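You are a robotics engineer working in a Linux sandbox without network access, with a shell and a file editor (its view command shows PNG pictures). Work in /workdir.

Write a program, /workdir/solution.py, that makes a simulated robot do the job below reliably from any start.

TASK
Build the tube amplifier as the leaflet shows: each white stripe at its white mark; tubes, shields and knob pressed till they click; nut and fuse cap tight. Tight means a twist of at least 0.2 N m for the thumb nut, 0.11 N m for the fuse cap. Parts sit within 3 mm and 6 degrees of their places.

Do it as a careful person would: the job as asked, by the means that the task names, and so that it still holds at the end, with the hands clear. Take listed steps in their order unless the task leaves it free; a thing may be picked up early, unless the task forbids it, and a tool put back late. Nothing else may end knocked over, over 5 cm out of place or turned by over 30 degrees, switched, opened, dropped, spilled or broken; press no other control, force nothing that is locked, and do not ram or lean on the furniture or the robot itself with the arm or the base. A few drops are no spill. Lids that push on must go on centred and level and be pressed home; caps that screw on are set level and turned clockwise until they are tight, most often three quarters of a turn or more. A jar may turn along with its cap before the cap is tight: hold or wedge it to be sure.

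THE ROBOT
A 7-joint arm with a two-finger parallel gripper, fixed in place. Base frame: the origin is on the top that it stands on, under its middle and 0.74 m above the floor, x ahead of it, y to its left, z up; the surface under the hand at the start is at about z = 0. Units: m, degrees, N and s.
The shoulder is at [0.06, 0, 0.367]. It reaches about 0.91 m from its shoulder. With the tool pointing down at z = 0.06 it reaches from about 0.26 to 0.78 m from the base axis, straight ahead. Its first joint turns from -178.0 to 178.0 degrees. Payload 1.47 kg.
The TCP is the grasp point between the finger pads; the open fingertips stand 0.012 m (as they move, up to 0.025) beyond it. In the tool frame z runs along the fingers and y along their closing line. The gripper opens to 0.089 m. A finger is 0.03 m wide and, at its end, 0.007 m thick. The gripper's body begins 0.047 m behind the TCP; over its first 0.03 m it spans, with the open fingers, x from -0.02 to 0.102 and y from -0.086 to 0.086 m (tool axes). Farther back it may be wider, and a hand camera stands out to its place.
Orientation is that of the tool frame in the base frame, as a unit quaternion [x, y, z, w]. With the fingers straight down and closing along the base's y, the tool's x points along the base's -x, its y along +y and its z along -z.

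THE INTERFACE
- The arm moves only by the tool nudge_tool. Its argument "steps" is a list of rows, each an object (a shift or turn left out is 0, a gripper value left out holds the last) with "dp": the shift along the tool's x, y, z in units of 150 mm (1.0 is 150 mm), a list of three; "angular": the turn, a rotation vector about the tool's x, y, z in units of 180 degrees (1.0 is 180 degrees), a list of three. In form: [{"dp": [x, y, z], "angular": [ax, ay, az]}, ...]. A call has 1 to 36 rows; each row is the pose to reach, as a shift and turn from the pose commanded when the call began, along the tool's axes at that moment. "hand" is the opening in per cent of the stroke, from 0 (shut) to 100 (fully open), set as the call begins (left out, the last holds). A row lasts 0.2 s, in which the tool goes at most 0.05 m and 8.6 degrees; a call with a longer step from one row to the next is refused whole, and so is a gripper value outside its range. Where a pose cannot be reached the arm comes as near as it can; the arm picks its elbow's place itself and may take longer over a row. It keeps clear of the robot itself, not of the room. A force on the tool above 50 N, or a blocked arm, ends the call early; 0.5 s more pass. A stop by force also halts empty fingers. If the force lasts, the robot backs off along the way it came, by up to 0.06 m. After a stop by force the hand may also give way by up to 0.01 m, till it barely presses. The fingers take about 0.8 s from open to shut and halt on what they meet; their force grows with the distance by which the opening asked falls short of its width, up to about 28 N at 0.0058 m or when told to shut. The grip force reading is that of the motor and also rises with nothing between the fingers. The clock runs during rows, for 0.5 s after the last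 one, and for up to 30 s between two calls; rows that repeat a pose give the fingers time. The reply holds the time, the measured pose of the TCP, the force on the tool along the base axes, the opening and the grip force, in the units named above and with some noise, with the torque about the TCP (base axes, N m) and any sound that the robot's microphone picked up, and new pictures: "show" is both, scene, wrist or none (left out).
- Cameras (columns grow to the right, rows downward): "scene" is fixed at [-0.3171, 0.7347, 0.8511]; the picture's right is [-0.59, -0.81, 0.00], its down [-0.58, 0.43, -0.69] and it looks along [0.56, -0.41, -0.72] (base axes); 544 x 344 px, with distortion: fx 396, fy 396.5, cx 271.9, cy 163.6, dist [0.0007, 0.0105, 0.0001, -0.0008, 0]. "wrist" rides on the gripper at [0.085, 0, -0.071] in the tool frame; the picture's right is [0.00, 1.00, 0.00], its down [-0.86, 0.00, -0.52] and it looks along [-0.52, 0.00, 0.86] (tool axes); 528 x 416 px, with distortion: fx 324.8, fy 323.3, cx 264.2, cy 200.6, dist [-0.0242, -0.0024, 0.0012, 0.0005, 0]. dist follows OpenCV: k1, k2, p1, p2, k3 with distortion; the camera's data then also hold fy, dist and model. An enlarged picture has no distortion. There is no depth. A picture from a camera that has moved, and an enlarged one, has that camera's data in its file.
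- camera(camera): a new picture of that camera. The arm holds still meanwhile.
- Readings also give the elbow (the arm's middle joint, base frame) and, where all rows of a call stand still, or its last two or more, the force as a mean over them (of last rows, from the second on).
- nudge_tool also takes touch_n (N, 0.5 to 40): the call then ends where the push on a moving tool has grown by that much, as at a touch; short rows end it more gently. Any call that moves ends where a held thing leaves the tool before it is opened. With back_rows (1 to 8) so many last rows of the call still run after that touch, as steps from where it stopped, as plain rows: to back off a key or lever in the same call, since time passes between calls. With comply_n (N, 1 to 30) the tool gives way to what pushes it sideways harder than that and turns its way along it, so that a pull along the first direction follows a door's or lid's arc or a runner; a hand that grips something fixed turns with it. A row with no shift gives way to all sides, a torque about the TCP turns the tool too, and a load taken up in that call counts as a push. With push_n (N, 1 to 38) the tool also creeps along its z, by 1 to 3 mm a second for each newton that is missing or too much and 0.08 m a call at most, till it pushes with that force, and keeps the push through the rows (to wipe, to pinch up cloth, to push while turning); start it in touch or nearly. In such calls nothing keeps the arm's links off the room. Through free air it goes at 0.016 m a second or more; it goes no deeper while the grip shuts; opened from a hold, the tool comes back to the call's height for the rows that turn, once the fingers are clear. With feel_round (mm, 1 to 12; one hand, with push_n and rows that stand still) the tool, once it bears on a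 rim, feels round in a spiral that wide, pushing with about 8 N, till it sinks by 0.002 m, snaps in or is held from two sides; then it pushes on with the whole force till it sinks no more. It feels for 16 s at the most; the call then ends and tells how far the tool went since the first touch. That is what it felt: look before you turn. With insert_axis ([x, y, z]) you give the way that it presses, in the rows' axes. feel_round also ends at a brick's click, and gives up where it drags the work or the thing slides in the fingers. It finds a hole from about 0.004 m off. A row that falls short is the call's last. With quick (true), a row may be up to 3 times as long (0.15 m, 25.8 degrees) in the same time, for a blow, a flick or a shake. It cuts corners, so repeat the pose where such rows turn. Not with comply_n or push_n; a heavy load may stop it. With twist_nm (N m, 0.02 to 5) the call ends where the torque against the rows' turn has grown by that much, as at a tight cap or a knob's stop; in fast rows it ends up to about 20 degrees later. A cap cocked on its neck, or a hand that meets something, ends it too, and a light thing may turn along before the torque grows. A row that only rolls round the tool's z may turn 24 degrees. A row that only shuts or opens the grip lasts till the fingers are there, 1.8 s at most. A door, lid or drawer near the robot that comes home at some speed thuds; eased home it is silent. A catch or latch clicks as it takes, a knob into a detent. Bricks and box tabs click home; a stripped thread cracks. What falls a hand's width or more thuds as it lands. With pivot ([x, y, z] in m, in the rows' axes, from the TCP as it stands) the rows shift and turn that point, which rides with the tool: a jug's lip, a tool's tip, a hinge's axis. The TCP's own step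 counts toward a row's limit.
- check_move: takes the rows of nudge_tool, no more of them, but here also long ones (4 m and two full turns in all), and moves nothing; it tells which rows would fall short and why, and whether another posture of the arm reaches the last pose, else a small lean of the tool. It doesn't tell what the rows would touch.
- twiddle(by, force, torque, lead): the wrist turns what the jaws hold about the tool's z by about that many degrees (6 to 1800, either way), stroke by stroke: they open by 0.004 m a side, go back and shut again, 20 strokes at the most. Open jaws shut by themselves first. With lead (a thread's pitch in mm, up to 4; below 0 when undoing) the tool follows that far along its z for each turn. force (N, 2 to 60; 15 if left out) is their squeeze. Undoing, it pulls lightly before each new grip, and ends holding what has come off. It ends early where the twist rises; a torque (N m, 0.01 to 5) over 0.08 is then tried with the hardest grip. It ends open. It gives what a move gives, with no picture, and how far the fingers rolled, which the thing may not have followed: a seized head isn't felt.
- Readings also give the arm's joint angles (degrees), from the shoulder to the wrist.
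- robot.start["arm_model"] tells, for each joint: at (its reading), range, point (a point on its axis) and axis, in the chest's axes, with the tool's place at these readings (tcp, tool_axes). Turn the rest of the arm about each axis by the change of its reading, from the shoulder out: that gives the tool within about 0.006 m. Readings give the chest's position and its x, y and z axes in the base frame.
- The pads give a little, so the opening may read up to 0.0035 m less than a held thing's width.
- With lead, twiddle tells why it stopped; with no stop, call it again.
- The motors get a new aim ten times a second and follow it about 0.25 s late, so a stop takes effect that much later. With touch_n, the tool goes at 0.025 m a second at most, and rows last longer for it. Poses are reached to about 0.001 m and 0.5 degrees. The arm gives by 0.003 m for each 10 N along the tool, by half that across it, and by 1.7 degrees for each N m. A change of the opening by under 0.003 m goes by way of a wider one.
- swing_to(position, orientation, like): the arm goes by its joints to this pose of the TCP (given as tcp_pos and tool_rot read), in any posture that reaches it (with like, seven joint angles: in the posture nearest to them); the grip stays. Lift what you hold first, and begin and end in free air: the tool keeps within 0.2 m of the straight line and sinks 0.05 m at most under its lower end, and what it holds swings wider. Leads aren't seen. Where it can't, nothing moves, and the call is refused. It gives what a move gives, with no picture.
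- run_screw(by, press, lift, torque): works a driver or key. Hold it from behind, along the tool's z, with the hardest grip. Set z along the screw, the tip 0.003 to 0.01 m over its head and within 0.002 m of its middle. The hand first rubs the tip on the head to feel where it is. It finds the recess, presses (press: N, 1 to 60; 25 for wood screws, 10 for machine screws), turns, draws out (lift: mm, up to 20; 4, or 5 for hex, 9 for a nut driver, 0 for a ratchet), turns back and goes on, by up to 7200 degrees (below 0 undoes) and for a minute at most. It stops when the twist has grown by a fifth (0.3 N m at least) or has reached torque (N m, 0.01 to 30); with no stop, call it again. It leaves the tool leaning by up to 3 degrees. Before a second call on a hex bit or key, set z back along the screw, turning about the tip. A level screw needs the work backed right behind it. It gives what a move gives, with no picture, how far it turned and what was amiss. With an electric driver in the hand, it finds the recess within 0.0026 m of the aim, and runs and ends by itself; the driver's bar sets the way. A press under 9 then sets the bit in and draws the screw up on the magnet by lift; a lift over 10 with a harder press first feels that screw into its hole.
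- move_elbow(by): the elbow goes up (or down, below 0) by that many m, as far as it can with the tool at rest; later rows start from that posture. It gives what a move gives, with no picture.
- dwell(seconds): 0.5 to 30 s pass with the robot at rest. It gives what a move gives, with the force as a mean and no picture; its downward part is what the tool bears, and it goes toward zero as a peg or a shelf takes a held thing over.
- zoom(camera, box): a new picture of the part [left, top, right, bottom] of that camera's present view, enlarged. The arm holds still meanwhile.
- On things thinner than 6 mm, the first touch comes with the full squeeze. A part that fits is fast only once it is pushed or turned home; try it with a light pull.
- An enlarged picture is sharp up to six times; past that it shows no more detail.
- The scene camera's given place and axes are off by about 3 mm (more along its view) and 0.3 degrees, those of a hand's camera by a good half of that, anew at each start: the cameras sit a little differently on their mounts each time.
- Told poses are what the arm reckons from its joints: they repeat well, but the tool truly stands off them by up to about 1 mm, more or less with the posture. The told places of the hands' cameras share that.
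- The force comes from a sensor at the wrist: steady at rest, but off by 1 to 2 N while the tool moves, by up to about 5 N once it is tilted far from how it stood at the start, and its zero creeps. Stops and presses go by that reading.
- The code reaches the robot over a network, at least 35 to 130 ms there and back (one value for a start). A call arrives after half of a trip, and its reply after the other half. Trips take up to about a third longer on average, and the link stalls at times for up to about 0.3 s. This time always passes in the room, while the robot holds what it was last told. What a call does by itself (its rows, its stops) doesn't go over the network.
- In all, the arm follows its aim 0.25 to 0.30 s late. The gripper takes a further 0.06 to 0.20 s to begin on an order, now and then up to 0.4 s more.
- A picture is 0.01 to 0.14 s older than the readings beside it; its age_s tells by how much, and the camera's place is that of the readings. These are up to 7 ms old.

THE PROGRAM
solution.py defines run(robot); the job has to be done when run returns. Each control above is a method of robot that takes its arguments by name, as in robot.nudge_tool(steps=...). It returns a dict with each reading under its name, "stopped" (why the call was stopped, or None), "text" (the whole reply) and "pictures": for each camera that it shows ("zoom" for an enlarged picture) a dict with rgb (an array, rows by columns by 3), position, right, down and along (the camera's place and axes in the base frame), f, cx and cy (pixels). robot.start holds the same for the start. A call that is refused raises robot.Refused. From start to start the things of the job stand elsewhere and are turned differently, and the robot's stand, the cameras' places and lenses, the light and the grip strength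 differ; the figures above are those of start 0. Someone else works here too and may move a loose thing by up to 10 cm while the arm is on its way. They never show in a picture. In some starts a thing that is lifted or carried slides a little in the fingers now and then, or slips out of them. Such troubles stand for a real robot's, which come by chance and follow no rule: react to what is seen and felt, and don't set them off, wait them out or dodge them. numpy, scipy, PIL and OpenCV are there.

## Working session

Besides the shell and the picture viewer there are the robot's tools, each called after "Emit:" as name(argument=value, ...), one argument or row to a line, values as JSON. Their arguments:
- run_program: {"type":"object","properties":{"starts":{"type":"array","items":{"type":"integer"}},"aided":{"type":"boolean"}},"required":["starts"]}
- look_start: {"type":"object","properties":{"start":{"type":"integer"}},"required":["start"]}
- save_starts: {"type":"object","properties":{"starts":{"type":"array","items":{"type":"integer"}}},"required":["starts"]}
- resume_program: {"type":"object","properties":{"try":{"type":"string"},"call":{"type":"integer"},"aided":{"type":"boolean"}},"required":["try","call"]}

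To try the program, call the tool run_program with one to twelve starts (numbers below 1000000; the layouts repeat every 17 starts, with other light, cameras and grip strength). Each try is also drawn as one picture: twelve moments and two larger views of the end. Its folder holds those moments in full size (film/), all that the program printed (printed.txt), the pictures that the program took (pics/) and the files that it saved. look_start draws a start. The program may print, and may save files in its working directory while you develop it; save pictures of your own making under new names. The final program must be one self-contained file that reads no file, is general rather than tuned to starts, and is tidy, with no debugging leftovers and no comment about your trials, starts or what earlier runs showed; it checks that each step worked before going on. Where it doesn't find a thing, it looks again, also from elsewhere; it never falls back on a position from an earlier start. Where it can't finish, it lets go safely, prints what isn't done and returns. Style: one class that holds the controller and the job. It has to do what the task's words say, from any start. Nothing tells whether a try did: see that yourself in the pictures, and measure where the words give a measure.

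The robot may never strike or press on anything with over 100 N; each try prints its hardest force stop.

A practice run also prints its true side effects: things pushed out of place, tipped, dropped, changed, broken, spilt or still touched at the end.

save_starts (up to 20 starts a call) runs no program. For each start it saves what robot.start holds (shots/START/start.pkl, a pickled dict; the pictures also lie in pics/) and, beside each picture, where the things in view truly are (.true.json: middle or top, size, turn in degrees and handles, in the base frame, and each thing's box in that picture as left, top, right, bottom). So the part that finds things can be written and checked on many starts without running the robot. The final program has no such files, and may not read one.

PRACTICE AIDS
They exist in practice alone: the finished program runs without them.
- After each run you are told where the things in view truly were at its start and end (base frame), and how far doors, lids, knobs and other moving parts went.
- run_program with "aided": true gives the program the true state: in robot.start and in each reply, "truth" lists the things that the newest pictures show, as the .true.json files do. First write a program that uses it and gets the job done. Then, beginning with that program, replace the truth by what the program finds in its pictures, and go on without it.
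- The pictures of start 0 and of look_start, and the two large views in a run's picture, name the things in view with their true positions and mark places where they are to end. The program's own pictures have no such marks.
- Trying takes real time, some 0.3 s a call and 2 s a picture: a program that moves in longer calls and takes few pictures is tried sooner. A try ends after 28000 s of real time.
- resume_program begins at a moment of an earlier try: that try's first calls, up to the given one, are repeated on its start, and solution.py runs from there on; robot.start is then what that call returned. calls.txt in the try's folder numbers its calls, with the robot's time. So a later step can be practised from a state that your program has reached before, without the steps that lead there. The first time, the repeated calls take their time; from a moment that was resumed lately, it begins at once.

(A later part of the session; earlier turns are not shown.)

```bash
cd /workdir && wc -l src/*.py && cat dev/mk.sh && cat src/a_geometry.py
```

```text
   405 src/a_geometry.py
   590 src/b_vision.py
   945 src/c_builder.py
     2 src/y_aided.py
    24 src/y_collect.py
     6 src/y_dev.py
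    48 src/y_drops.py
    19 src/y_exp.py
    39 src/y_stress.py
    40 src/z_log.py
  2118 total
#!/bin/bash
cd /workdir/src; f="a_geometry.py b_vision.py c_builder.py"; for x in "$@"; do f="$f $x"; done; cat $f > /workdir/solution.py; python3 -m py_compile /workdir/solution.py && wc -l /workdir/solution.py
"""Build the tube amplifier: cover, thumb nut, fuse, fuse cap, knob, tubes and shields.

Things are found by fitting their edges to the pictures. Grasps and routes are chosen with a
sphere model of the arm. Poses are 4 x 4 frames; lengths are in metres, angles in degrees.
A part's frame lies at its foot, with z along its axis and x toward its white stripe.
"""
import itertools
from types import SimpleNamespace as Record

import cv2
import numpy as np
from scipy.spatial.transform import Rotation

SHOULDER = np.array([.06, 0, .367])
UP = np.array([0, 0, 1.])
STROKE = .089
PLAY = .012
LOOKING = .07
HOVER = .09
TABLE = (.98, .82)
STUD = (.0824, .0358)

# width: between the pads; tips: fingertip height over the foot; mounts: places on the deck;
# mouth and home: height of the foot where it first meets its mount, and when seated;
# repeat: the turn after which the part fits again (0: any).
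PARTS = {
    'cover': Record(width=.056, depth=.070, height=.058, tips=.030, repeat=180,
                    mounts=[STUD], mouth=.104, home=.050),
    'thumb nut': Record(width=.027, height=.014, tips=.003, repeat=0, tight=.2, pitch=.001, slack=.0085,
                        mounts=[STUD], mouth=.119, home=.108),
    'fuse': Record(width=.006, height=.032, tips=.020, repeat=0,
                   mounts=[(.0468, -.0465)], mouth=.068, home=.052),
    'fuse cap': Record(width=.026, height=.025, tips=.009, repeat=0, tight=.11, pitch=.002, slack=.009,
                       mounts=[(.0468, -.0465)], mouth=.0696, home=.0625),
    'knob': Record(width=.031, height=.018, tips=.004, repeat=360, mark=90, clicks=True,
                   mounts=[(.1053, -.0465)], mouth=.064, home=.053),
    'tall tube': Record(width=.035, height=.101, tips=.056, repeat=360, mark=-90, clicks=True,
                        mounts=[(-.0155, .0423), (-.088, .0423)], mouth=.063, home=.0515),
    'short tube': Record(width=.031, height=.073, tips=.038, repeat=360, mark=-90, clicks=True,
                         mounts=[(-.0155, -.0363), (-.088, -.0363)], mouth=.063, home=.0515),
    'shield': Record(width=.039, height=.078, tips=.048, repeat=0, clicks=True,
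                     mounts=[(-.0155, -.0363), (-.088, -.0363)], mouth=.1245, home=.050),
}
# holes: where the parts of these kinds stand; floor: the height of their feet there.
RACKS = {
    'holder': Record(width=.124, depth=.124, height=.018, kinds=('tall tube', 'short tube'),
                     holes=[(x, y) for x in (-.035, .035) for y in (-.035, .035)], floor=.005),
    'block': Record(width=.044, depth=.044, height=.014, kinds=('fuse',), holes=[(0, 0)], floor=0),
}
THINGS = {**RACKS, **PARTS}
TRANSFORMER = Record(width=.047, depth=.061, height=.104, tips=.08)


# ---------------------------------------------------------------- frames

def turn(axis, degrees):
    """A turn about 'x', 'y' or 'z'. An array of angles gives a stack of frames."""
    angle = np.radians(degrees)
    frame = np.zeros(np.shape(angle) + (4, 4)) + np.eye(4)
    i, j = {'x': (1, 2), 'y': (2, 0), 'z': (0, 1)}[axis]
    frame[..., i, i] = frame[..., j, j] = np.cos(angle)
    frame[..., j, i], frame[..., i, j] = np.sin(angle), -np.sin(angle)
    return frame


def shift(x=0, y=0, z=0):
    offset = np.stack(np.broadcast_arrays(x, y, z), -1)
    frame = np.zeros(offset.shape[:-1] + (4, 4)) + np.eye(4)
    frame[..., :3, 3] = offset
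    return frame


def spin(vector):
    """The frame of a rotation vector in radians."""
    frame = np.zeros(np.shape(vector)[:-1] + (4, 4)) + np.eye(4)
    frame[..., :3, :3] = Rotation.from_rotvec(vector).as_matrix()
    return frame


def rotation_vector(frame):
    return Rotation.from_matrix(frame[..., :3, :3]).as_rotvec()


def moved(frame, offset):
    """The frame shifted along the base axes."""
    return shift(*np.moveaxis(np.asarray(offset), -1, 0)) @ frame


def inverse(frame):
    return np.linalg.inv(frame)


def apply(frame, points):
    return np.asarray(points) @ np.swapaxes(frame[..., :3, :3], -1, -2) + frame[..., None, :3, 3]


def length(vectors):
    return np.linalg.norm(vectors, axis=-1)


def unit(vectors):
    return vectors / (length(vectors)[..., None] + 1e-12)


def dot(a, b):
    return (a * b).sum(-1)


def heading(vectors):
    return np.degrees(np.arctan2(vectors[..., 1], vectors[..., 0]))


def wrap(degrees):
    return (degrees + 180) % 360 - 180


def is_upright(frame):
    return frame[2, 2] > .7


def middle(thing):
    return apply(thing.frame, [THINGS[thing.kind].height / 2 * UP])[0]


def apart(first, second):
    """How far the points of a hand-sized thing lie apart between two frames."""
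    probes = [[0, 0, 0], [0, 0, .06], [.04, 0, 0]]
    return length(apply(first, probes) - apply(second, probes)).max()


def line(start, goal, count=30):
    """Frames from start to goal along a straight line, turning evenly."""
    share = np.linspace(0, 1, count)[:, None]
    frames = start @ spin(share * rotation_vector(inverse(start) @ goal))
    frames[:, :3, 3] = start[:3, 3] + share * (goal - start)[:3, 3]
    return frames


# ---------------------------------------------------------------- solids and the arm's model

def prism(frame, size_x, size_y, low, high, corner=0., margin=.012):
    """An upright solid in `frame`; `margin` is the room that the arm likes to leave round it."""
    return Record(into=inverse(frame @ shift(z=(low + high) / 2)), corner=corner, margin=margin,
                  half=np.array([size_x / 2 - corner, size_y / 2 - corner, (high - low) / 2]))


def cylinder(frame, width, low, high, margin=.012):
    return prism(frame, width, width, low, high, width / 2, margin)


def distance(points, solid):
    """Signed distance of points from a solid."""
    x, y, z = np.moveaxis(np.abs(apply(solid.into, points)) - solid.half, -1, 0)
    flat = np.hypot(np.maximum(x, 0), np.maximum(y, 0)) + np.minimum(np.maximum(x, y), 0)
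    flat -= solid.corner
    return np.hypot(np.maximum(flat, 0), np.maximum(z, 0)) + np.minimum(np.maximum(flat, z), 0)


def solid_for(spec, frame):
    if hasattr(spec, 'depth'):
        return prism(frame, spec.width, spec.depth, 0, spec.height,
                     margin=.004 if hasattr(spec, 'holes') else .012)
    return cylinder(frame, spec.width, 0, spec.height)


def solid_of(thing):
    return solid_for(THINGS[thing.kind], thing.frame)


def chassis_solids(chassis):
    stud = chassis @ shift(*STUD)
    core = [prism(stud, .048, .063, 0, .104, margin=.002), cylinder(stud, .006, 0, .119, .002)]
    for solid in core:
        solid.transformer = True
    return [prism(chassis, .294, .164, 0, .051, margin=.003)] + core


def mount_solids(chassis):
    """The sockets and the fuse holder."""
    return [cylinder(chassis @ shift(*mount), width, 0, height, .002)
            for kind, width, height in (('tall tube', .034, .063), ('short tube', .034, .063),
                                        ('fuse', .017, .0686)) for mount in PARTS[kind].mounts]


def mount_frame(chassis, spec, mount):
    return chassis @ shift(*mount, spec.home) @ turn('z', getattr(spec, 'mark', 0))


def percent(opening):
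    return float(np.clip(100 * opening / STROKE, 0, 100))


def fingertip(opening):
    """How far the fingertips stand beyond the TCP."""
    return np.sqrt(.055 ** 2 - (opening / 2 - .009) ** 2) - .0299


def hand_spheres(opening):
    """The hand as rows of x, y, z and radius in the tool frame."""
    tip, inner = fingertip(opening), opening / 2
    spheres = [(-.04, 0, -.095, .018), (-.04, 0, -.122, .018), (.091, 0, -.078, .022),
               (.091, 0, -.097, .022), (.05, 0, -.125, .014), (.07, 0, -.11, .014),
               (0, 0, -.072, .025), (0, 0, -.17, .045), (0, 0, -.21, .045), (0, 0, -.25, .05)]
    for side in (-1, 1):
        for back, thick in ((0, .007), (.01, .008), (.02, .013), (.03, .015), (.04, .018),
                            (.05, .026), (.061, .034)):
            spheres += [(x, side * (inner + thick), tip - back, 0) for x in (-.015, 0, .015)]
        spheres += [(x, side * inner, tip - back, 0) for x in (-.015, .015) for back in (0, .02)]
        spheres += [(0, side * (inner + .031), z, .016) for z in (-.057, -.08)]
        spheres += [(0, side * .03, -.072, .025), (0, side * .016, -.105, .038),
                    (0, side * .016, -.135, .038)]
    return np.array(spheres)


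def span(spec, grip=None):
    """A part's width between the pads in this grip, or else in the widest."""
    return spec.width if grip is not None and abs(grip[1, 1]) < .7 else getattr(spec, 'depth', spec.width)


def hull(spec):
    """Points on a part's outside, in its frame."""
    if hasattr(spec, 'depth'):
        rim = [(x * spec.width / 2, y * spec.depth / 2) for x in (-1, 0, 1) for y in (-1, 0, 1)]
    else:
        rim = spec.width / 2 * turn('z', np.arange(0, 360, 45))[:, :2, 0]
    return np.array([(x, y, z) for x, y in rim for z in np.linspace(0, spec.height, 4)])


def laden_spheres(spec, grip):
    """The hand with a part in it; `grip` is the part's frame in the tool frame."""
    points = apply(grip, hull(spec))
    return np.vstack([hand_spheres(span(spec, grip)), np.c_[points, np.zeros(len(points))]])


def forward(joints):
    """The tool's frames for a stack of joint angles."""
    frame = shift(*SHOULDER)
    links = [(0, 0), (0, 0), (0, 0), (.0525, .293), (-.0775, .3425), (0, 0), (-.076, .247)]
    for (x, z), axis, angle in zip(links, 'zyzyzyz', joints.T):
        frame = frame @ shift(x, 0, z) @ turn(axis, angle)
    return frame @ turn('z', 180)


def joints_for(tool):
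    """Joint angles that bring the tool to this frame with the elbow up."""
    bearing = heading(tool[:3, 3] - SHOULDER)
    joints = np.array([bearing, 0, 0, 130, 0, 50, wrap(bearing - heading(tool[:3, 0]))])
    trials = np.diag([1, 1, .3, 1, 1, 1, 1])
    for _ in range(16):
        tools = forward(np.vstack([joints, joints + trials]))
        errors = np.c_[(tool - tools)[:, :3, 3], .25 * rotation_vector(tool @ inverse(tools))]
        slopes = errors[0] - errors[1:]
        step = slopes @ np.linalg.solve(slopes.T @ slopes + 1e-7 * np.eye(6), errors[0]) @ trials
        joints = joints + step / max(1, np.abs(step).max() / 25)
    return wrap(joints + [0, 0, 0, -90, 0, 0, 0]) + [0, 0, 0, 90, 0, 0, 0]


def arm_posture(tools):
    """The elbow-up posture for a stack of tool frames: its strain and the links' spheres."""
    axis = tools[:, :3, 2]
    flange = tools[:, :3, 3] - .247 * axis - SHOULDER
    upper, fore = np.hypot(.0525, .293), np.hypot(.0775, .3425)
    hinge = unit(np.cross(UP, flange))
    for _ in range(10):
        wrist = flange + .076 * unit(np.cross(hinge, axis))
        side, span = unit(np.cross(UP, wrist)), length(wrist)
        outward = np.cross(side, UP)
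        fold = np.arccos(np.clip((span ** 2 - upper ** 2 - fore ** 2) / (2 * upper * fore), -1, 1))
        pitch = (np.arctan2(dot(wrist, outward), wrist[:, 2])
                 - np.arctan2(fore * np.sin(fold), upper + fore * np.cos(fold)))
        slope = (pitch + fold + np.arctan2(.0775, .3425))[:, None]
        forearm = np.sin(slope) * outward + np.cos(slope) * UP
        hinge = unit(hinge + unit(np.cross(forearm, axis) + .45 * side))
    elbow = upper * (np.sin(pitch)[:, None] * outward + np.cos(pitch)[:, None] * UP)
    bend = np.degrees(fold) + 22.9
    twist = np.degrees(np.arccos(np.clip(dot(hinge, side), -1, 1)))
    roll = np.degrees(np.arccos(np.clip(-dot(hinge, tools[:, :3, 1]), -1, 1)))
    strain = (twist / 70) ** 2
    for value, easy, limit in ((bend, 162, 177), (-bend, -65, -40), (twist, 80, 115),
                               (roll, 145, 169), (-length(wrist[:, :2]), -.11, -.06)):
        share = np.maximum(value - easy, 0) / (limit - easy)
        strain = strain + np.where(share < 1, 3 * share ** 2, np.inf)
    links = [(wrist, .05), ((wrist + flange) / 2, .055), (elbow, .07), (elbow - .06 * side, .06)]
    links += [(wrist - back * forearm - aside * hinge, .045) for back, aside in
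              ((0, .055), (.06, .06), (.12, .04), (.18, 0), (.25, 0), (.32, 0))]
    trunk = [(0 * side, .062), (.06 * side, .06), (.3 * elbow + .04 * side, .055),
             (.6 * elbow, .055)]

    def stack(spheres):
        return np.stack([c for c, _ in spheres], 1) + SHOULDER, np.array([r for _, r in spheres])

    return strain, stack(links), stack(trunk)


def pole_gap(links, radii):
    return (distance(links, POLE) - radii).min(-1)


def risk(tools, spheres, solids, most_strain=np.inf):
    """What it costs to hold the tool at each of these frames; infinite where it cannot be."""
    shape, tools = tools.shape[:-2], tools.reshape(-1, 4, 4)
    strain, (links, link_radii), (trunk, trunk_radii) = arm_posture(tools)
    hand = apply(tools, spheres[:, :3])
    big = (spheres[:, 3] > 0) | (spheres[:, 2] > .025)

    def penalty(gap, margin):
        return np.where(gap > .0015, 6 * np.maximum(1 - gap / margin, 0) ** 2, np.inf)

    gaps = length(hand[:, big, None] - trunk[:, None]) - spheres[big, 3, None] - trunk_radii
    cost = np.minimum(strain, most_strain) + penalty(gaps.min((1, 2)) - .005, .02)
    cost += 12 * np.maximum(1 - pole_gap(links, link_radii) / .04, 0) ** 2
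    for solid in solids:
        near = np.isfinite(cost) & (distance(tools[:, :3, 3], solid) < .35)
        gap = (distance(hand[near], solid) - spheres[:, 3]).min(1, initial=1)
        cost[near] += penalty(gap, solid.margin)
        if solid.into is not POLE.into:
            cost += penalty((distance(links, solid) - link_radii).min(1), .04)
    return cost.reshape(shape)


def way_out(tools):
    """The steepest way up that keeps a part between the open pads."""
    closing = tools[..., :3, 1]
    return unit(UP - closing * closing[..., 2:])


def grasp_options(spec, frame, floor=0.):
    """Tool frames in the part's frame, by yaw and by style, and what each of them costs."""
    yaws = np.arange(0, 360, 90 if hasattr(spec, 'depth') else 10)
    clearance = .003 if is_upright(frame) or spec.height > .04 else .0016
    if is_upright(frame):
        tilts = np.array([0, 8, -8, 16, -16, 25, -25, 35, -35, 45, -45, 55, -55])
        angles = np.radians(np.abs(tilts))
        heights, bites = spec.tips + .012 * np.cos(angles) + .015 * np.sin(angles), .012
        costs = (tilts / 16) ** 2
    else:
        slants = np.array([45, 55, 65, 78, 90, 105, 125, 135])
        tilts, shares, bites = map(np.ravel, np.meshgrid(
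            np.r_[slants, -slants], np.linspace(0, 1, 5), (.012, .007, .004)))
        heights = .32 * spec.height + shares * max(.36 * spec.height, .18 * spec.height + .012)
        costs = (np.minimum(np.abs(tilts), 90) / 70) ** 2 + 1 - shares + 250 * (.012 - bites)
    tip = fingertip(spec.width)
    grasps = (turn('z', yaws)[:, None] @ shift(z=heights) @ turn('x', 180) @ turn('y', tilts)
              @ shift(z=bites - tip))
    tools, hand = frame @ grasps, hand_spheres(spec.width + PLAY)
    tips = np.vstack([hand, hand_spheres(spec.width)])
    lowest = apply(tools, tips[tips[:, 2] > .01, :3])[..., 2].min(-1)
    lift = np.maximum(floor + clearance - lowest, 0) / way_out(tools)[..., 2].clip(.5)
    grasps = inverse(frame) @ moved(tools, lift[..., None] * way_out(tools))
    axis = apply(inverse(grasps), np.linspace(.25, 1, 61)[:, None] * spec.height * UP)
    covered = .75 * spec.height * ((np.abs(axis[..., 0]) < .015) & (axis[..., 2] < tip)).mean(-1)
    body = hand[hand[:, 3] > 0]
    room = distance(apply(grasps, body[:, :3]), solid_for(spec, np.eye(4))) - body[:, 3]
    good = (room.min(-1) > .003) & (covered > .0018)
    good &= (tools[..., 2, 2] < -.55) & (np.abs(tools[..., 2, 1]) < .55)
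    costs = costs + 12 * tools[..., 2, 1] ** 2 + 5 * np.maximum(1 - covered / .008, 0)
    return yaws, grasps, np.where(good, costs, np.inf)


def station_risk(tools, spec, solids, rise=None, costs=0.):
    """Adds the risk of setting a part down from `rise` at these tool frames, or else of taking it."""
    stops = [(0, 0, PLAY), (0, 0, 0)]
    if rise is None:
        stops += [(0, back, PLAY) for back in (.02, .05, HOVER)] + [(.02, 0, 0)]
    else:
        stops += [(up, 0, PLAY) for up in (.015, .035, .06, rise)]
    worst = np.where(np.isfinite(costs), np.zeros(tools.shape[:-2]), np.inf)
    for up, back, play in stops:
        left = np.isfinite(worst)
        if left.any():
            there = moved(tools[left] @ shift(z=-back), up * way_out(tools[left]))
            cost = risk(there, hand_spheres(span(spec) + play), solids)
            # A part that cannot be lifted where it stands can still be drawn aside first.
            worst[left] = np.maximum(worst[left], cost.clip(max=12 if up and rise is None else None))
    return costs + worst


def stroke_cost(costs):
    """What screwing adds at each yaw: it needs a wide free run, most of it still ahead."""
    free = costs < costs.min(0) + 4
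    ahead, behind = (np.cumprod([np.roll(free, sense * k, 0) for k in range(33)], 0).sum(0) * 10
                     for sense in (1, -1))
    return 300 / np.clip(ahead + behind - 20, 1, 320) + 60 / (ahead + 1)


def mounting_cost(chassis):
    """How awkward the whole job is with the chassis standing at this frame."""
    total, solids = 0, STAND + chassis_solids(chassis)
    for kind, spec in PARTS.items():
        for mount in spec.mounts:
            target = mount_frame(chassis, spec, mount)
            _, grasps, costs = grasp_options(spec, target)
            costs = station_risk(target @ grasps, spec, solids, spec.mouth - spec.home + .06, costs)
            if hasattr(spec, 'tight'):
                costs += stroke_cost(costs)
            total += min(costs.min(), 40) ** 2 / 8
            solids = solids + [solid_of(Record(kind=kind, frame=target))] * (kind != 'fuse') * (
                kind != 'short tube')
    return total


POLE = cylinder(shift(-.095, .17), .075, .1, 2, margin=.03)
STAND = [POLE, prism(shift(.0025, .0485), .283, .361, .06, .104, margin=.015),
         cylinder(shift(.06), .14, 0, .115), cylinder(shift(.06), .11, .1, .33, margin=.02)]
UNDER_STAND = prism(shift(.0025, .0485), .24, .31, 0, .104)
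```

```bash
cd /workdir && sed -n 1,420p src/b_vision.py
```

```text
# ---------------------------------------------------------------- pictures

def project(view, points):
    """Pixel places of points, and their depths."""
    x, y, depth = np.moveaxis(apply(view.into, points), -1, 0)
    depth = np.maximum(depth, 1e-3)
    return np.stack([x, y], -1) / depth[..., None] * view.focal + view.centre, depth


def sample(image, pixels, outside=0.):
    """The image's values at these pixel places."""
    flat = pixels.reshape(-1, 2).astype(np.float32)
    grid = np.resize(flat, (len(flat) // 1000 + 1, 1000, 2))
    values = cv2.remap(image, grid, None, cv2.INTER_LINEAR, borderValue=(outside,) * 4)
    values = values.reshape((-1,) + image.shape[2:])[:len(flat)]
    return values.reshape(pixels.shape[:-1] + image.shape[2:])


def told_frame(picture):
    frame = shift(*picture['position'])
    frame[:3, :3] = Rotation.from_matrix(
        np.column_stack([picture[key] for key in ('right', 'down', 'along')])).as_matrix()
    return frame


def make_view(picture, frame, wood):
    """A picture without distortion, taken from this frame. `wood` is the table's colour."""
    focal = np.array([picture['f'], picture.get('fy', picture['f'])])
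    centre = np.array([picture['cx'], picture['cy']]) - .5
    rgb = np.asarray(picture['rgb'], np.float32)
    seen = np.ones(rgb.shape[:2], np.float32)
    if picture.get('dist') is not None:
        matrix = np.array([[focal[0], 0, centre[0]], [0, focal[1], centre[1]], [0, 0, 1]])
        rgb, seen = (cv2.undistort(image, matrix, np.array(picture['dist'], float))
                     for image in (rgb, seen))
    red, green, blue = np.moveaxis(np.log(blur(rgb, .6) + 8), -1, 0)
    inside = cv2.erode(np.uint8(seen > .99), np.ones((5, 5)), borderValue=0)
    return Record(tone=np.float32(np.dstack([red - green, blue - green, green])), wood=wood,
                  frame=frame, into=inverse(frame), focal=focal, centre=centre,
                  size=np.array(seen.shape[::-1]), limit=np.float32(9 * inside), maps={})


def changed(record, **fields):
    return Record(**{**vars(record), **fields})


def sees(view, points):
    """Which points the view shows."""
    pixels, depths = project(view, points)
    return (.01 < depths) & (depths < sample(view.limit, pixels))


def blur(image, sigma):
    return cv2.GaussianBlur(image, (0, 0), sigma)


def mask_hand(view, tool, opening):
    """Mark the part of the view that the fingers hide."""
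    tip = fingertip(opening)
    for side in (-1, 1):
        for sections in (((0, .007), (.022, .012), (.058, .028)), ((.055, .04), (.075, .045))):
            corners = [(x, side * (opening / 2 + y), tip - back) for back, thick in sections
                       for x in (-.015, .016) for y in (-.001, thick)]
            outline = cv2.convexHull(np.int32(project(view, apply(tool, corners))[0]))
            cv2.fillConvexPoly(view.limit, outline, 0)
    view.limit = cv2.erode(view.limit, np.ones((5, 5)))


def mask_solids(view, solids):
    """The view with a note, at each pixel, of how far it sees before a solid is in the way."""
    columns, rows = np.meshgrid(*(np.arange(1.5, size, 4) for size in view.size))
    rays = np.dstack([(np.dstack([columns, rows]) - view.centre) / view.focal, 1 + 0 * rows])
    nearest = np.full(rows.shape, 9.)
    for solid in solids:
        local = solid.into @ view.frame
        half, ways = solid.half + [solid.corner, solid.corner, 0], rays @ local[:3, :3].T + 1e-9
        walls = [(side * half - local[:3, 3]) / ways for side in (-1, 1)]
        enter, leave = np.minimum(*walls).max(-1), np.maximum(*walls).min(-1)
        nearest = np.minimum(nearest, np.where((0 < enter) & (enter < leave), enter + .004, 9))
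    nearest = cv2.resize(np.float32(nearest), view.limit.shape[::-1], interpolation=cv2.INTER_NEAREST)
    return changed(view, limit=np.minimum(view.limit, nearest), maps={})


def edge_map(view, grain):
    """The view's edges as doubled directions, at a grain given in pixels, and its depth limit."""
    grain = 2 ** (max(round(2 * np.log2(grain)), -1) / 2)
    if grain not in view.maps:
        sigma = max(.7, grain / 2)
        tone = blur(view.tone, sigma)
        across, down = (cv2.Sobel(tone, -1, *order) * np.float32([2.5, 2, 1]) * sigma ** .5 / 8
                        for order in ((1, 0), (0, 1)))
        xx, yy, xy = dot(across, across), dot(down, down), dot(across, down)
        contrast = blur(xx + yy, 2 * sigma) + .035 ** 2
        edges = blur(np.dstack([xx - yy, 2 * xy]) / contrast[..., None], .8 * grain)
        view.maps = {**dict(list(view.maps.items())[-2:]),
                     grain: np.float32(np.dstack([edges, view.limit]))}
    return view.maps[grain]


# Shapes are given in millimetres. An edge sample is a row of: place, the stretch of edge that it
# stands for, and the normals of the two faces that meet there. A paint sample is a row of: place,
# normal, and how the colour differs from the table's wood (log of red and of blue over green).
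WOOD = (.2, -.37)
GREY, BRASS, RED, BROWN, BEECH, CREAM = (
    (-.14, .27), (.11, -.7), (.55, .17), (.28, .1), (.08, 0), (-.07, .16))


def edge(start, end, first=UP, second=UP, weight=1., count=6):
    stretch = (np.array(end) - start) / count
    return [[*(start + (k + .5) * stretch), *(weight * stretch), *first, *second]
            for k in range(count)]


def ring(radius, z, first=UP, second=None, weight=1., at=(0, 0), count=16):
    """A circle where a flat face meets the round side, or else the second face."""
    return [[*(radius * out + [*at, z]), *(weight * 2 * np.pi * radius / count * along), *first,
             *(out if second is None else second)]
            for out, along, _ in turn('z', np.arange(count) * 360 / count)[:, :3, :3].swapaxes(1, 2)]


def flanks(radius, low, high, weight=1.):
    """The outline of a round side, for an eye toward x."""
    return [row for y in (-radius, radius) for row in edge(
        (.09 * radius, y, low), (.09 * radius, y, high), (1, 0, 0), (1, 0, 0), weight, 5)]


def drum(radius, low, high, weight=1.):
    return (ring(radius, low, -UP, weight=weight) + flanks(radius, low, high, weight)
            + ring(radius, high, weight=weight))


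def button(radius, height):
    """A drum with a groove under its bevelled top."""
    return (ring(radius, .3, -UP) + flanks(radius, .3, height - 2.6)
            + ring(radius, height - 2.6, weight=.7) + ring(radius - .3, height - 1.3, weight=.5)
            + ring(radius - 1.3, height, UP, UP, .7))


def cuboid(size_x, size_y, low, high, at=(0, 0), weight=1.):
    half, rows = np.array([size_x, size_y, 0]) / 2, []
    for out, along, _ in turn('z', np.arange(0, 360, 90))[:, :3, :3].swapaxes(1, 2):
        first, last = ((out + side * along) * half + [*at, 0] for side in (-1, 1))
        rows += edge(first + high * UP, last + high * UP, out, UP, weight)
        rows += edge(first + low * UP, last + low * UP, out, -UP, weight / 2, 3)
        rows += edge(last + low * UP, last + high * UP, out, along, weight, 3)
    return rows


def top_paint(colour, radius, z, at=(0, 0), count=4, face=UP):
    return [[*(radius * out + [*at, z]), *face, *colour]
            for out in turn('z', 45 + np.arange(count) * 360 / count)[:, :3, 0]]


def side_paint(colour, radius, *heights):
    return [[*(radius * out + z * UP), *(out - .4 * np.array([1, 0, 0])), *colour]
            for z in heights for out in turn('z', [-35, 35])[:, :3, 0]]


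def wall_paint(colour, spots, *heights):
    """Paint on glossy walls, which show their own colour only when the thing lies on its side."""
    return [[*spot, z, *unit(np.array(spot)), -.9, *colour] for spot in spots for z in heights]


def shape(edges, paint, key, is_round=True):
    """`key` is the height of a spot on the axis near which the thing always shows edges."""
    edges, paint = np.array(edges, float), np.array(paint, float)
    edges[:, :6] /= 1000
    paint[:, :3] /= 1000
    return Record(edges=edges, paint=paint, key=key / 1000, is_round=is_round,
                  total=length(edges[:, 3:6]).sum())


def tube(glass, plate, micas, getter, base):
    edges = (drum(15.3, 13.6, 30) + flanks(glass, 39, getter[1] - 6, .4) + flanks(plate, *micas, .7)
             + flanks(9.5, 2, 13, .3) + ring(*getter, UP, -UP, 1.3))
    for z in micas:
        edges += ring(.855 * glass, z, UP, -UP, .6)
    paint = top_paint(GREY, 4, getter[1] + 3) + side_paint(GREY, 4, *np.linspace(*micas, 4)[1:3])
    return shape(edges, paint + side_paint(base, 15.4, 17, 24), 31)


def chassis_shape(taken=()):
    """The chassis without the mounts that are taken."""
    def is_free(at):
        return all(length(np.array(at) - 1000 * np.array(mount)) > 5 for mount in taken)

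    edges, paint = cuboid(269, 158.4, 49.9, 50, (.5, 0), .4), []
    for x, y in 1000 * np.array(PARTS['tall tube'].mounts + PARTS['short tube'].mounts):
        edges += cuboid(4.3, 9.3, 49.9, 50, (x, y - 25.9))[::2]
        if is_free((x, y)):
            edges += ring(16.7, 63, UP, UP, 2, (x, y))
            paint += top_paint(CREAM, 13, 63, (x, y))
    if is_free((46.8, -46.5)):
        edges += ring(8, 68.6, UP, UP, 2, (46.8, -46.5))
    size = (47, 61, 50, 104) if is_free((82.4, 35.8)) else (55, 69, 50, 108)
    edges += cuboid(*size, (82.4, 35.8), .3) + cuboid(4.3, 9.3, 49.9, 50, (105.2, -23))
    return shape(edges, paint + top_paint(GREY, 15, 50, (-52, 3)), 63, False)


def slots(radius, width, low, high):
    """Three long openings in a round side."""
    rows = []
    for out, along, _ in turn('z', [0, 120, 240])[:, :3, :3].swapaxes(1, 2):
        face, ends = out, [radius * out + z * UP for z in (low, high)]
        for side in (-width / 2 * along, width / 2 * along):
            rows += edge(ends[0] + side + 2 * UP, ends[1] + side - 2 * UP, face, face)
        for end in ends:
            rows += edge(end - width / 4 * along, end + width / 4 * along, face, face, 3, 2)
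    return rows


def leaflet_shape():
    corners = np.array([(-210, -94, 0), (210, -94, 0), (210, 48, 265), (-210, 48, 265)])
    front = (0, -.88, .47)
    edges = [row for k in range(4) for row in edge(corners[k - 1], corners[k], front, UP, count=16)]
    paint = [[*(row[:3] + .04 * (corners.mean(0) - row[:3])), *front, *GREY] for row in edges]
    return shape(edges, paint, 0, False)


SHAPES = {
    'cover': shape(cuboid(55, 69, 0, 57.6) + ring(3.6, 58, UP, UP, 2),
                   top_paint(RED, 24, 58, count=8) + top_paint(RED, 20, 0, face=-UP)
                   + wall_paint(RED, [(28, 0), (-28, 0), (0, 35), (0, -35)], 20, 40), 58, False),
    'thumb nut': shape(drum(13.6, 3.5, 13.8) + ring(3.4, 13.8, UP, UP, count=8),
                       top_paint(BRASS, 8, 14) + top_paint(BRASS, 8, 0, face=-UP), 14),
    'fuse': shape(drum(3.1, .3, 6.8) + flanks(2.9, 7, 25) + drum(3.1, 24.9, 31.6),
                  top_paint(GREY, 0, 32, count=1) + side_paint(GREY, 2, 10, 20), 16),
    'fuse cap': shape(button(12.9, 25), top_paint(GREY, 7, 25) + side_paint(GREY, 12, 12)
                      + top_paint(GREY, 11, 0, face=-UP), 25),
    'knob': shape(button(15.7, 18.2), top_paint(BROWN, 9, 18) + side_paint(BROWN, 15, 8)
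                  + top_paint(BROWN, 11, 0, face=-UP), 18),
    'tall tube': tube(17.9, 10.1, (41, 84.2), (12.7, 97), BROWN),
    'short tube': tube(14.1, 6, (41.2, 56.5), (9.9, 70), GREY),
    'shield': shape(ring(19.9, 77.6) + ring(17, 78, UP, UP) + flanks(19.8, 0, 78, .5)
                    + ring(19.9, 0, -UP, weight=.5), top_paint(GREY, 18.4, 78, count=8)
                    + wall_paint(GREY, [(19.5, 0)], 8, 16, 24, 72), 78),
    'block': shape(cuboid(44, 44, 0, 14), top_paint(BEECH, 20, 14, count=8), 14, False),
    'holder': shape(cuboid(124, 124, 0, 18) + [row for x, y in RACKS['holder'].holes for row in
                                               ring(9.8, 18, UP, UP, 1.5, (1e3 * x, 1e3 * y), 8)],
                    top_paint(BEECH, 22, 18, count=8) + top_paint(BEECH, 72, 18), 18, False),
    'socket': shape(ring(16.7, 63, UP, UP), top_paint(CREAM, 11, 63), 63),
    'chassis': chassis_shape(),
    'leaflet': leaflet_shape(),
}
# The edges that tell a fallen part's top from its foot, or a fuse from a pair of lines.
MARKS = {kind: shape(edges, top_paint(GREY, 0, 0), 0, kind not in ('cover', 'shield')) for kind, edges in {
    'cover': ring(3.6, 58, UP, UP, 5),
    'thumb nut': ring(7.7, 0, -UP, -UP) + ring(4.4, 0, -UP, -UP),
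    'fuse': [row for z in (.2, 6.8, 25.2, 31.8) for row in ring(3, z)],
    'fuse cap': ring(9, 0, -UP, -UP),
    'knob': ring(4.7, 0, -UP, -UP) + ring(3.2, 1, -UP, -UP),
    'shield': slots(19.4, 8, 34, 66),
}.items()}
# The score of a thing in plain sight.
PLAIN = {'holder': .85, 'block': .85, 'cover': 1., 'thumb nut': 1., 'fuse': .4, 'fuse cap': 1.,
         'knob': .85, 'tall tube': .55, 'short tube': .55, 'shield': .95}


def match(form, frames, views, grain):
    """How well the views show the shape at each of these frames: by its edges, by its colours."""
    if frames[..., 0, 0].size > 4000:
        chunks = np.array_split(frames.reshape(-1, 4, 4), frames[..., 0, 0].size // 3000 + 1)
        scores = np.hstack([match(form, chunk, views, grain) for chunk in chunks])
        return scores.reshape((2,) + frames.shape[:-2])
    stack, sums = frames.reshape(-1, 4, 4), np.zeros((4, frames[..., 0, 0].size))
    for view in views:
        pixels, depths = project(view, stack[:, :3, 3] + form.key * stack[:, :3, 2])
        near = (np.abs(pixels - view.size / 2) < view.size / 2
                + .04 * view.focal / np.maximum(depths, .1)[:, None]).all(-1) & (depths > .04)
        if not near.any():
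            continue
        poses = stack[near]
        eyes = dot(poses[:, :3, :3].swapaxes(1, 2), (view.frame - poses)[:, None, :3, 3])
        if form.is_round:
            poses = poses @ turn('z', heading(eyes))
            eyes = np.c_[length(eyes[:, :2]), 0 * eyes[:, 1], eyes[:, 2]]
        lens = np.c_[np.diag(view.focal), view.centre]
        lens = np.float32(np.vstack([lens, UP]) @ (view.into @ poses)[:, :3]).swapaxes(0, 1)
        edges = edge_map(view, grain * view.focal[0] / np.median(depths[near]))

        def facing(places, normals):
            return np.float32(eyes) @ np.float32(normals.T) > dot(places, normals)

        def look(image, places):
            x, y, depth = lens @ np.float32(np.c_[places, np.ones(len(places))].T)
            depth = np.maximum(depth, .01)
            x, y = x / depth, y / depth
            return x, y, depth, *cv2.split(cv2.remap(image, x, y, cv2.INTER_LINEAR))

        places, stretches, *normals = np.split(form.edges, 4, 1)
        x, y, depth, even, odd, limit = look(edges, places)
        dx, dy, dz = lens[..., :3] @ np.float32(stretches.T / view.focal[0])
        dx, dy = dx - x * dz, dy - y * dz
        size = np.sqrt(dx * dx + dy * dy) + 1e-9
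        seen = (depth < limit) & (facing(places, normals[0]) | facing(places, normals[1]))
        sums[0, near] += (seen * (even * (dy * dy - dx * dx) - 2 * odd * dx * dy) / size).sum(1)
        sums[1, near] += (seen * size).sum(1)
        places, normals, colours = np.split(form.paint, [3, 6], 1)
        x, y, depth, red, blue, _ = look(view.tone, places)
        seen = (depth < cv2.remap(view.limit, x, y, cv2.INTER_NEAREST)) & facing(places, normals)
        red, blue = red - view.wood[0], blue - view.wood[1]
        a, b = np.float32(colours.T / dot(colours, colours))
        alike = np.clip(1.5 * (red * a + blue * b), -.5, 1) - np.abs(red * b - blue * a).clip(.3, 1.3)
        sums[2, near] += (seen * (alike + .3)).sum(1)
        sums[3, near] += seen.sum(1)
    scores = sums[::2] / (sums[1::2] + [[.4 * form.total], [.2 * len(form.paint)]])
    return scores.reshape((2,) + frames.shape[:-2])


def refine(form, frames, views, freedom, grains, axes=None):
    """Fit a stack of frames to the views. Returns the frames and their scores.

    `freedom` holds the first steps along and about x, y and z, in the base's or in other `axes`.
    """
    random, axes = np.random.default_rng(0), np.eye(3) if axes is None else axes[:3, :3]
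    pivots = shift(*(frames[:, :3, 3] + form.key * frames[:, :3, 2]).T)[:, None]
    steps = np.diag(np.r_[freedom[:3], np.radians(freedom[3:])])
    mean, spread = np.zeros((len(frames), 1, 6)), np.array([steps] * len(frames))
    count = 25 * np.count_nonzero(freedom)
    weights = np.log(count // 5 + .5) - np.log(np.arange(1, count // 5 + 1))
    weights = (weights / weights.sum())[:, None]

    def placed(changes):
        turns = spin((changes[..., 3:] @ axes.T).reshape(-1, 3)).reshape(changes.shape[:2] + (4, 4))
        return moved(pivots @ turns @ inverse(pivots) @ frames[:, None], changes[..., :3] @ axes.T)

    for grain in np.repeat(grains, 3):
        trials = random.normal(size=(count, spread.shape[1])) @ spread
        edges, colours = match(form, placed(mean + trials), views, grain)
        order = np.argsort(-edges - .1 * colours, 1)[:, :len(weights), None]
        best = np.take_along_axis(trials, order, 1)
        mean = mean + (weights * best).sum(1, keepdims=True)
        spread = np.concatenate([.9 * np.sqrt(weights) * best, .4 * spread], 1)
    frames = placed(mean)[:, 0]
    return frames, match(form, frames, views, .001)


def resting_frames(kind, pose):
    """The ways in which a thing rests on a flat place, with its key spot over the origin."""
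    form = SHAPES[kind]
    if pose == 'lying':
        spec, slope = PARTS[kind], 94 if kind == 'short tube' else 90
        sides = [(spec.width, 0)] + ([(spec.depth, 90)] if hasattr(spec, 'depth') else [])
        return np.vstack([shift(z=width / 2) @ turn('z', np.arange(0, 360, 10.)) @ turn('y', slope)
                          @ turn('z', roll) @ shift(z=-form.key) for width, roll in sides])
    frames = turn('z', np.arange(0, 1 if form.is_round else 180 if kind == 'cover' else 90, 9.))
    return frames @ shift(z=PARTS[kind].height) @ turn('x', 180) if pose == 'overturned' else frames


def poses_of(kind, tidy):
    """The poses in which a thing can rest outside a rack: as it is laid out, or after a fall."""
    if tidy or kind in RACKS:
        return {'tall tube': ['lying'], 'short tube': ['standing', 'lying'],
                'fuse': []}.get(kind, ['standing'])
    return ['standing', 'lying'] + ([] if 'tube' in kind or kind == 'fuse' else ['overturned'])


def likeness(thing):
    """How well the thing was seen: about 1 where it is truly there."""
    if thing.kind == 'fuse' and thing.fallen:
        return (thing.scores[0] - .12) / .3
    return (thing.scores[0] + .2 * thing.scores[1]) / PLAIN[thing.kind]


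def busy_map(view, scale):
    """How many edges lie round each pixel; `scale` is in pixels to the metre."""
    return blur(length(edge_map(view, .001 * scale)[..., :2]), .011 * scale)


def spot_map(view, scale):
    """How much each pixel differs from all that lies 2 cm away, as a small thing does."""
    size, least = np.int32(view.size * 1000 / scale), .4
    tone = cv2.resize(blur(view.tone, .001 * scale), size) * np.float32([2.5, 2, 1])
    for x, y in 20 * turn('z', np.arange(0, 360, 10))[:, :2, 0]:
        other = cv2.warpAffine(tone, np.float32([[1, 0, x], [0, 1, y]]), size,
                               borderMode=cv2.BORDER_REPLICATE)
        least = np.minimum(least, np.sqrt(np.einsum('ijk,ijk->ij', tone - other, tone - other)))
    return cv2.resize(cv2.dilate(least, np.ones((5, 5))), view.size)


def likeliest(places, views, count, mapping):
    """The places that stand out most in these maps of the views."""
    total, seen = 0, .2
    for view in views:
        (pixels, depths), visible = project(view, places), sees(view, places)
        if visible.any():
            image = mapping(view, view.focal[0] / np.median(depths[visible]))
            total, seen = total + visible * sample(image, pixels), seen + visible
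    return np.argsort(-total / seen + np.zeros(len(places)))[:count]


def detect(kind, pose, places, views, count):
    """The likeliest things of a kind that rest on these places."""
    form, rests = SHAPES[kind], resting_frames(kind, pose)
    keys = places + apply(rests[0], [form.key * UP])
    if kind == 'fuse':
        places = places[likeliest(keys, views, 150, spot_map)]
        places = np.vstack([places + (x, y, 0) for x in (-.001, .001) for y in (-.001, .001)])
    elif kind in PARTS:
        places = places[likeliest(keys, views, max(len(places) // 10, 25000 // len(rests)), busy_map)]
    elif kind in RACKS:
        places = places[::3]
    frames = shift(*places.T)[:, None] @ rests
    edges, colours = match(form, frames, views, {'fuse': .0012, 'holder': .004}.get(kind, .0025))
    scores, chosen, floors = edges + .12 * colours, [], []
    while len(chosen) < count and scores.max(initial=0) > 0:
        place, rest = np.unravel_index(scores.argmax(), scores.shape)
        chosen.append(frames[place, rest])
        floors.append(places[place, 2])
        alike = (dot(rests[:, :3, 2], rests[rest, :3, 2]) > .8) | (kind == 'fuse')
        scores[np.ix_(length(places - places[place]) < .012, alike)] = 0
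    if not chosen:
        return []
    grain = .001 if kind == 'fuse' else .002
    frames, scores = refine(form, np.array(chosen), views,
                            [grain, grain, 0, 0, 0, 4 * (len(rests) > 1)], (grain, grain / 2))
    return [Record(kind=kind, frame=frame, floor=floor, scores=score, fallen=False)
            for frame, floor, score in zip(frames, floors, scores.T)]
```

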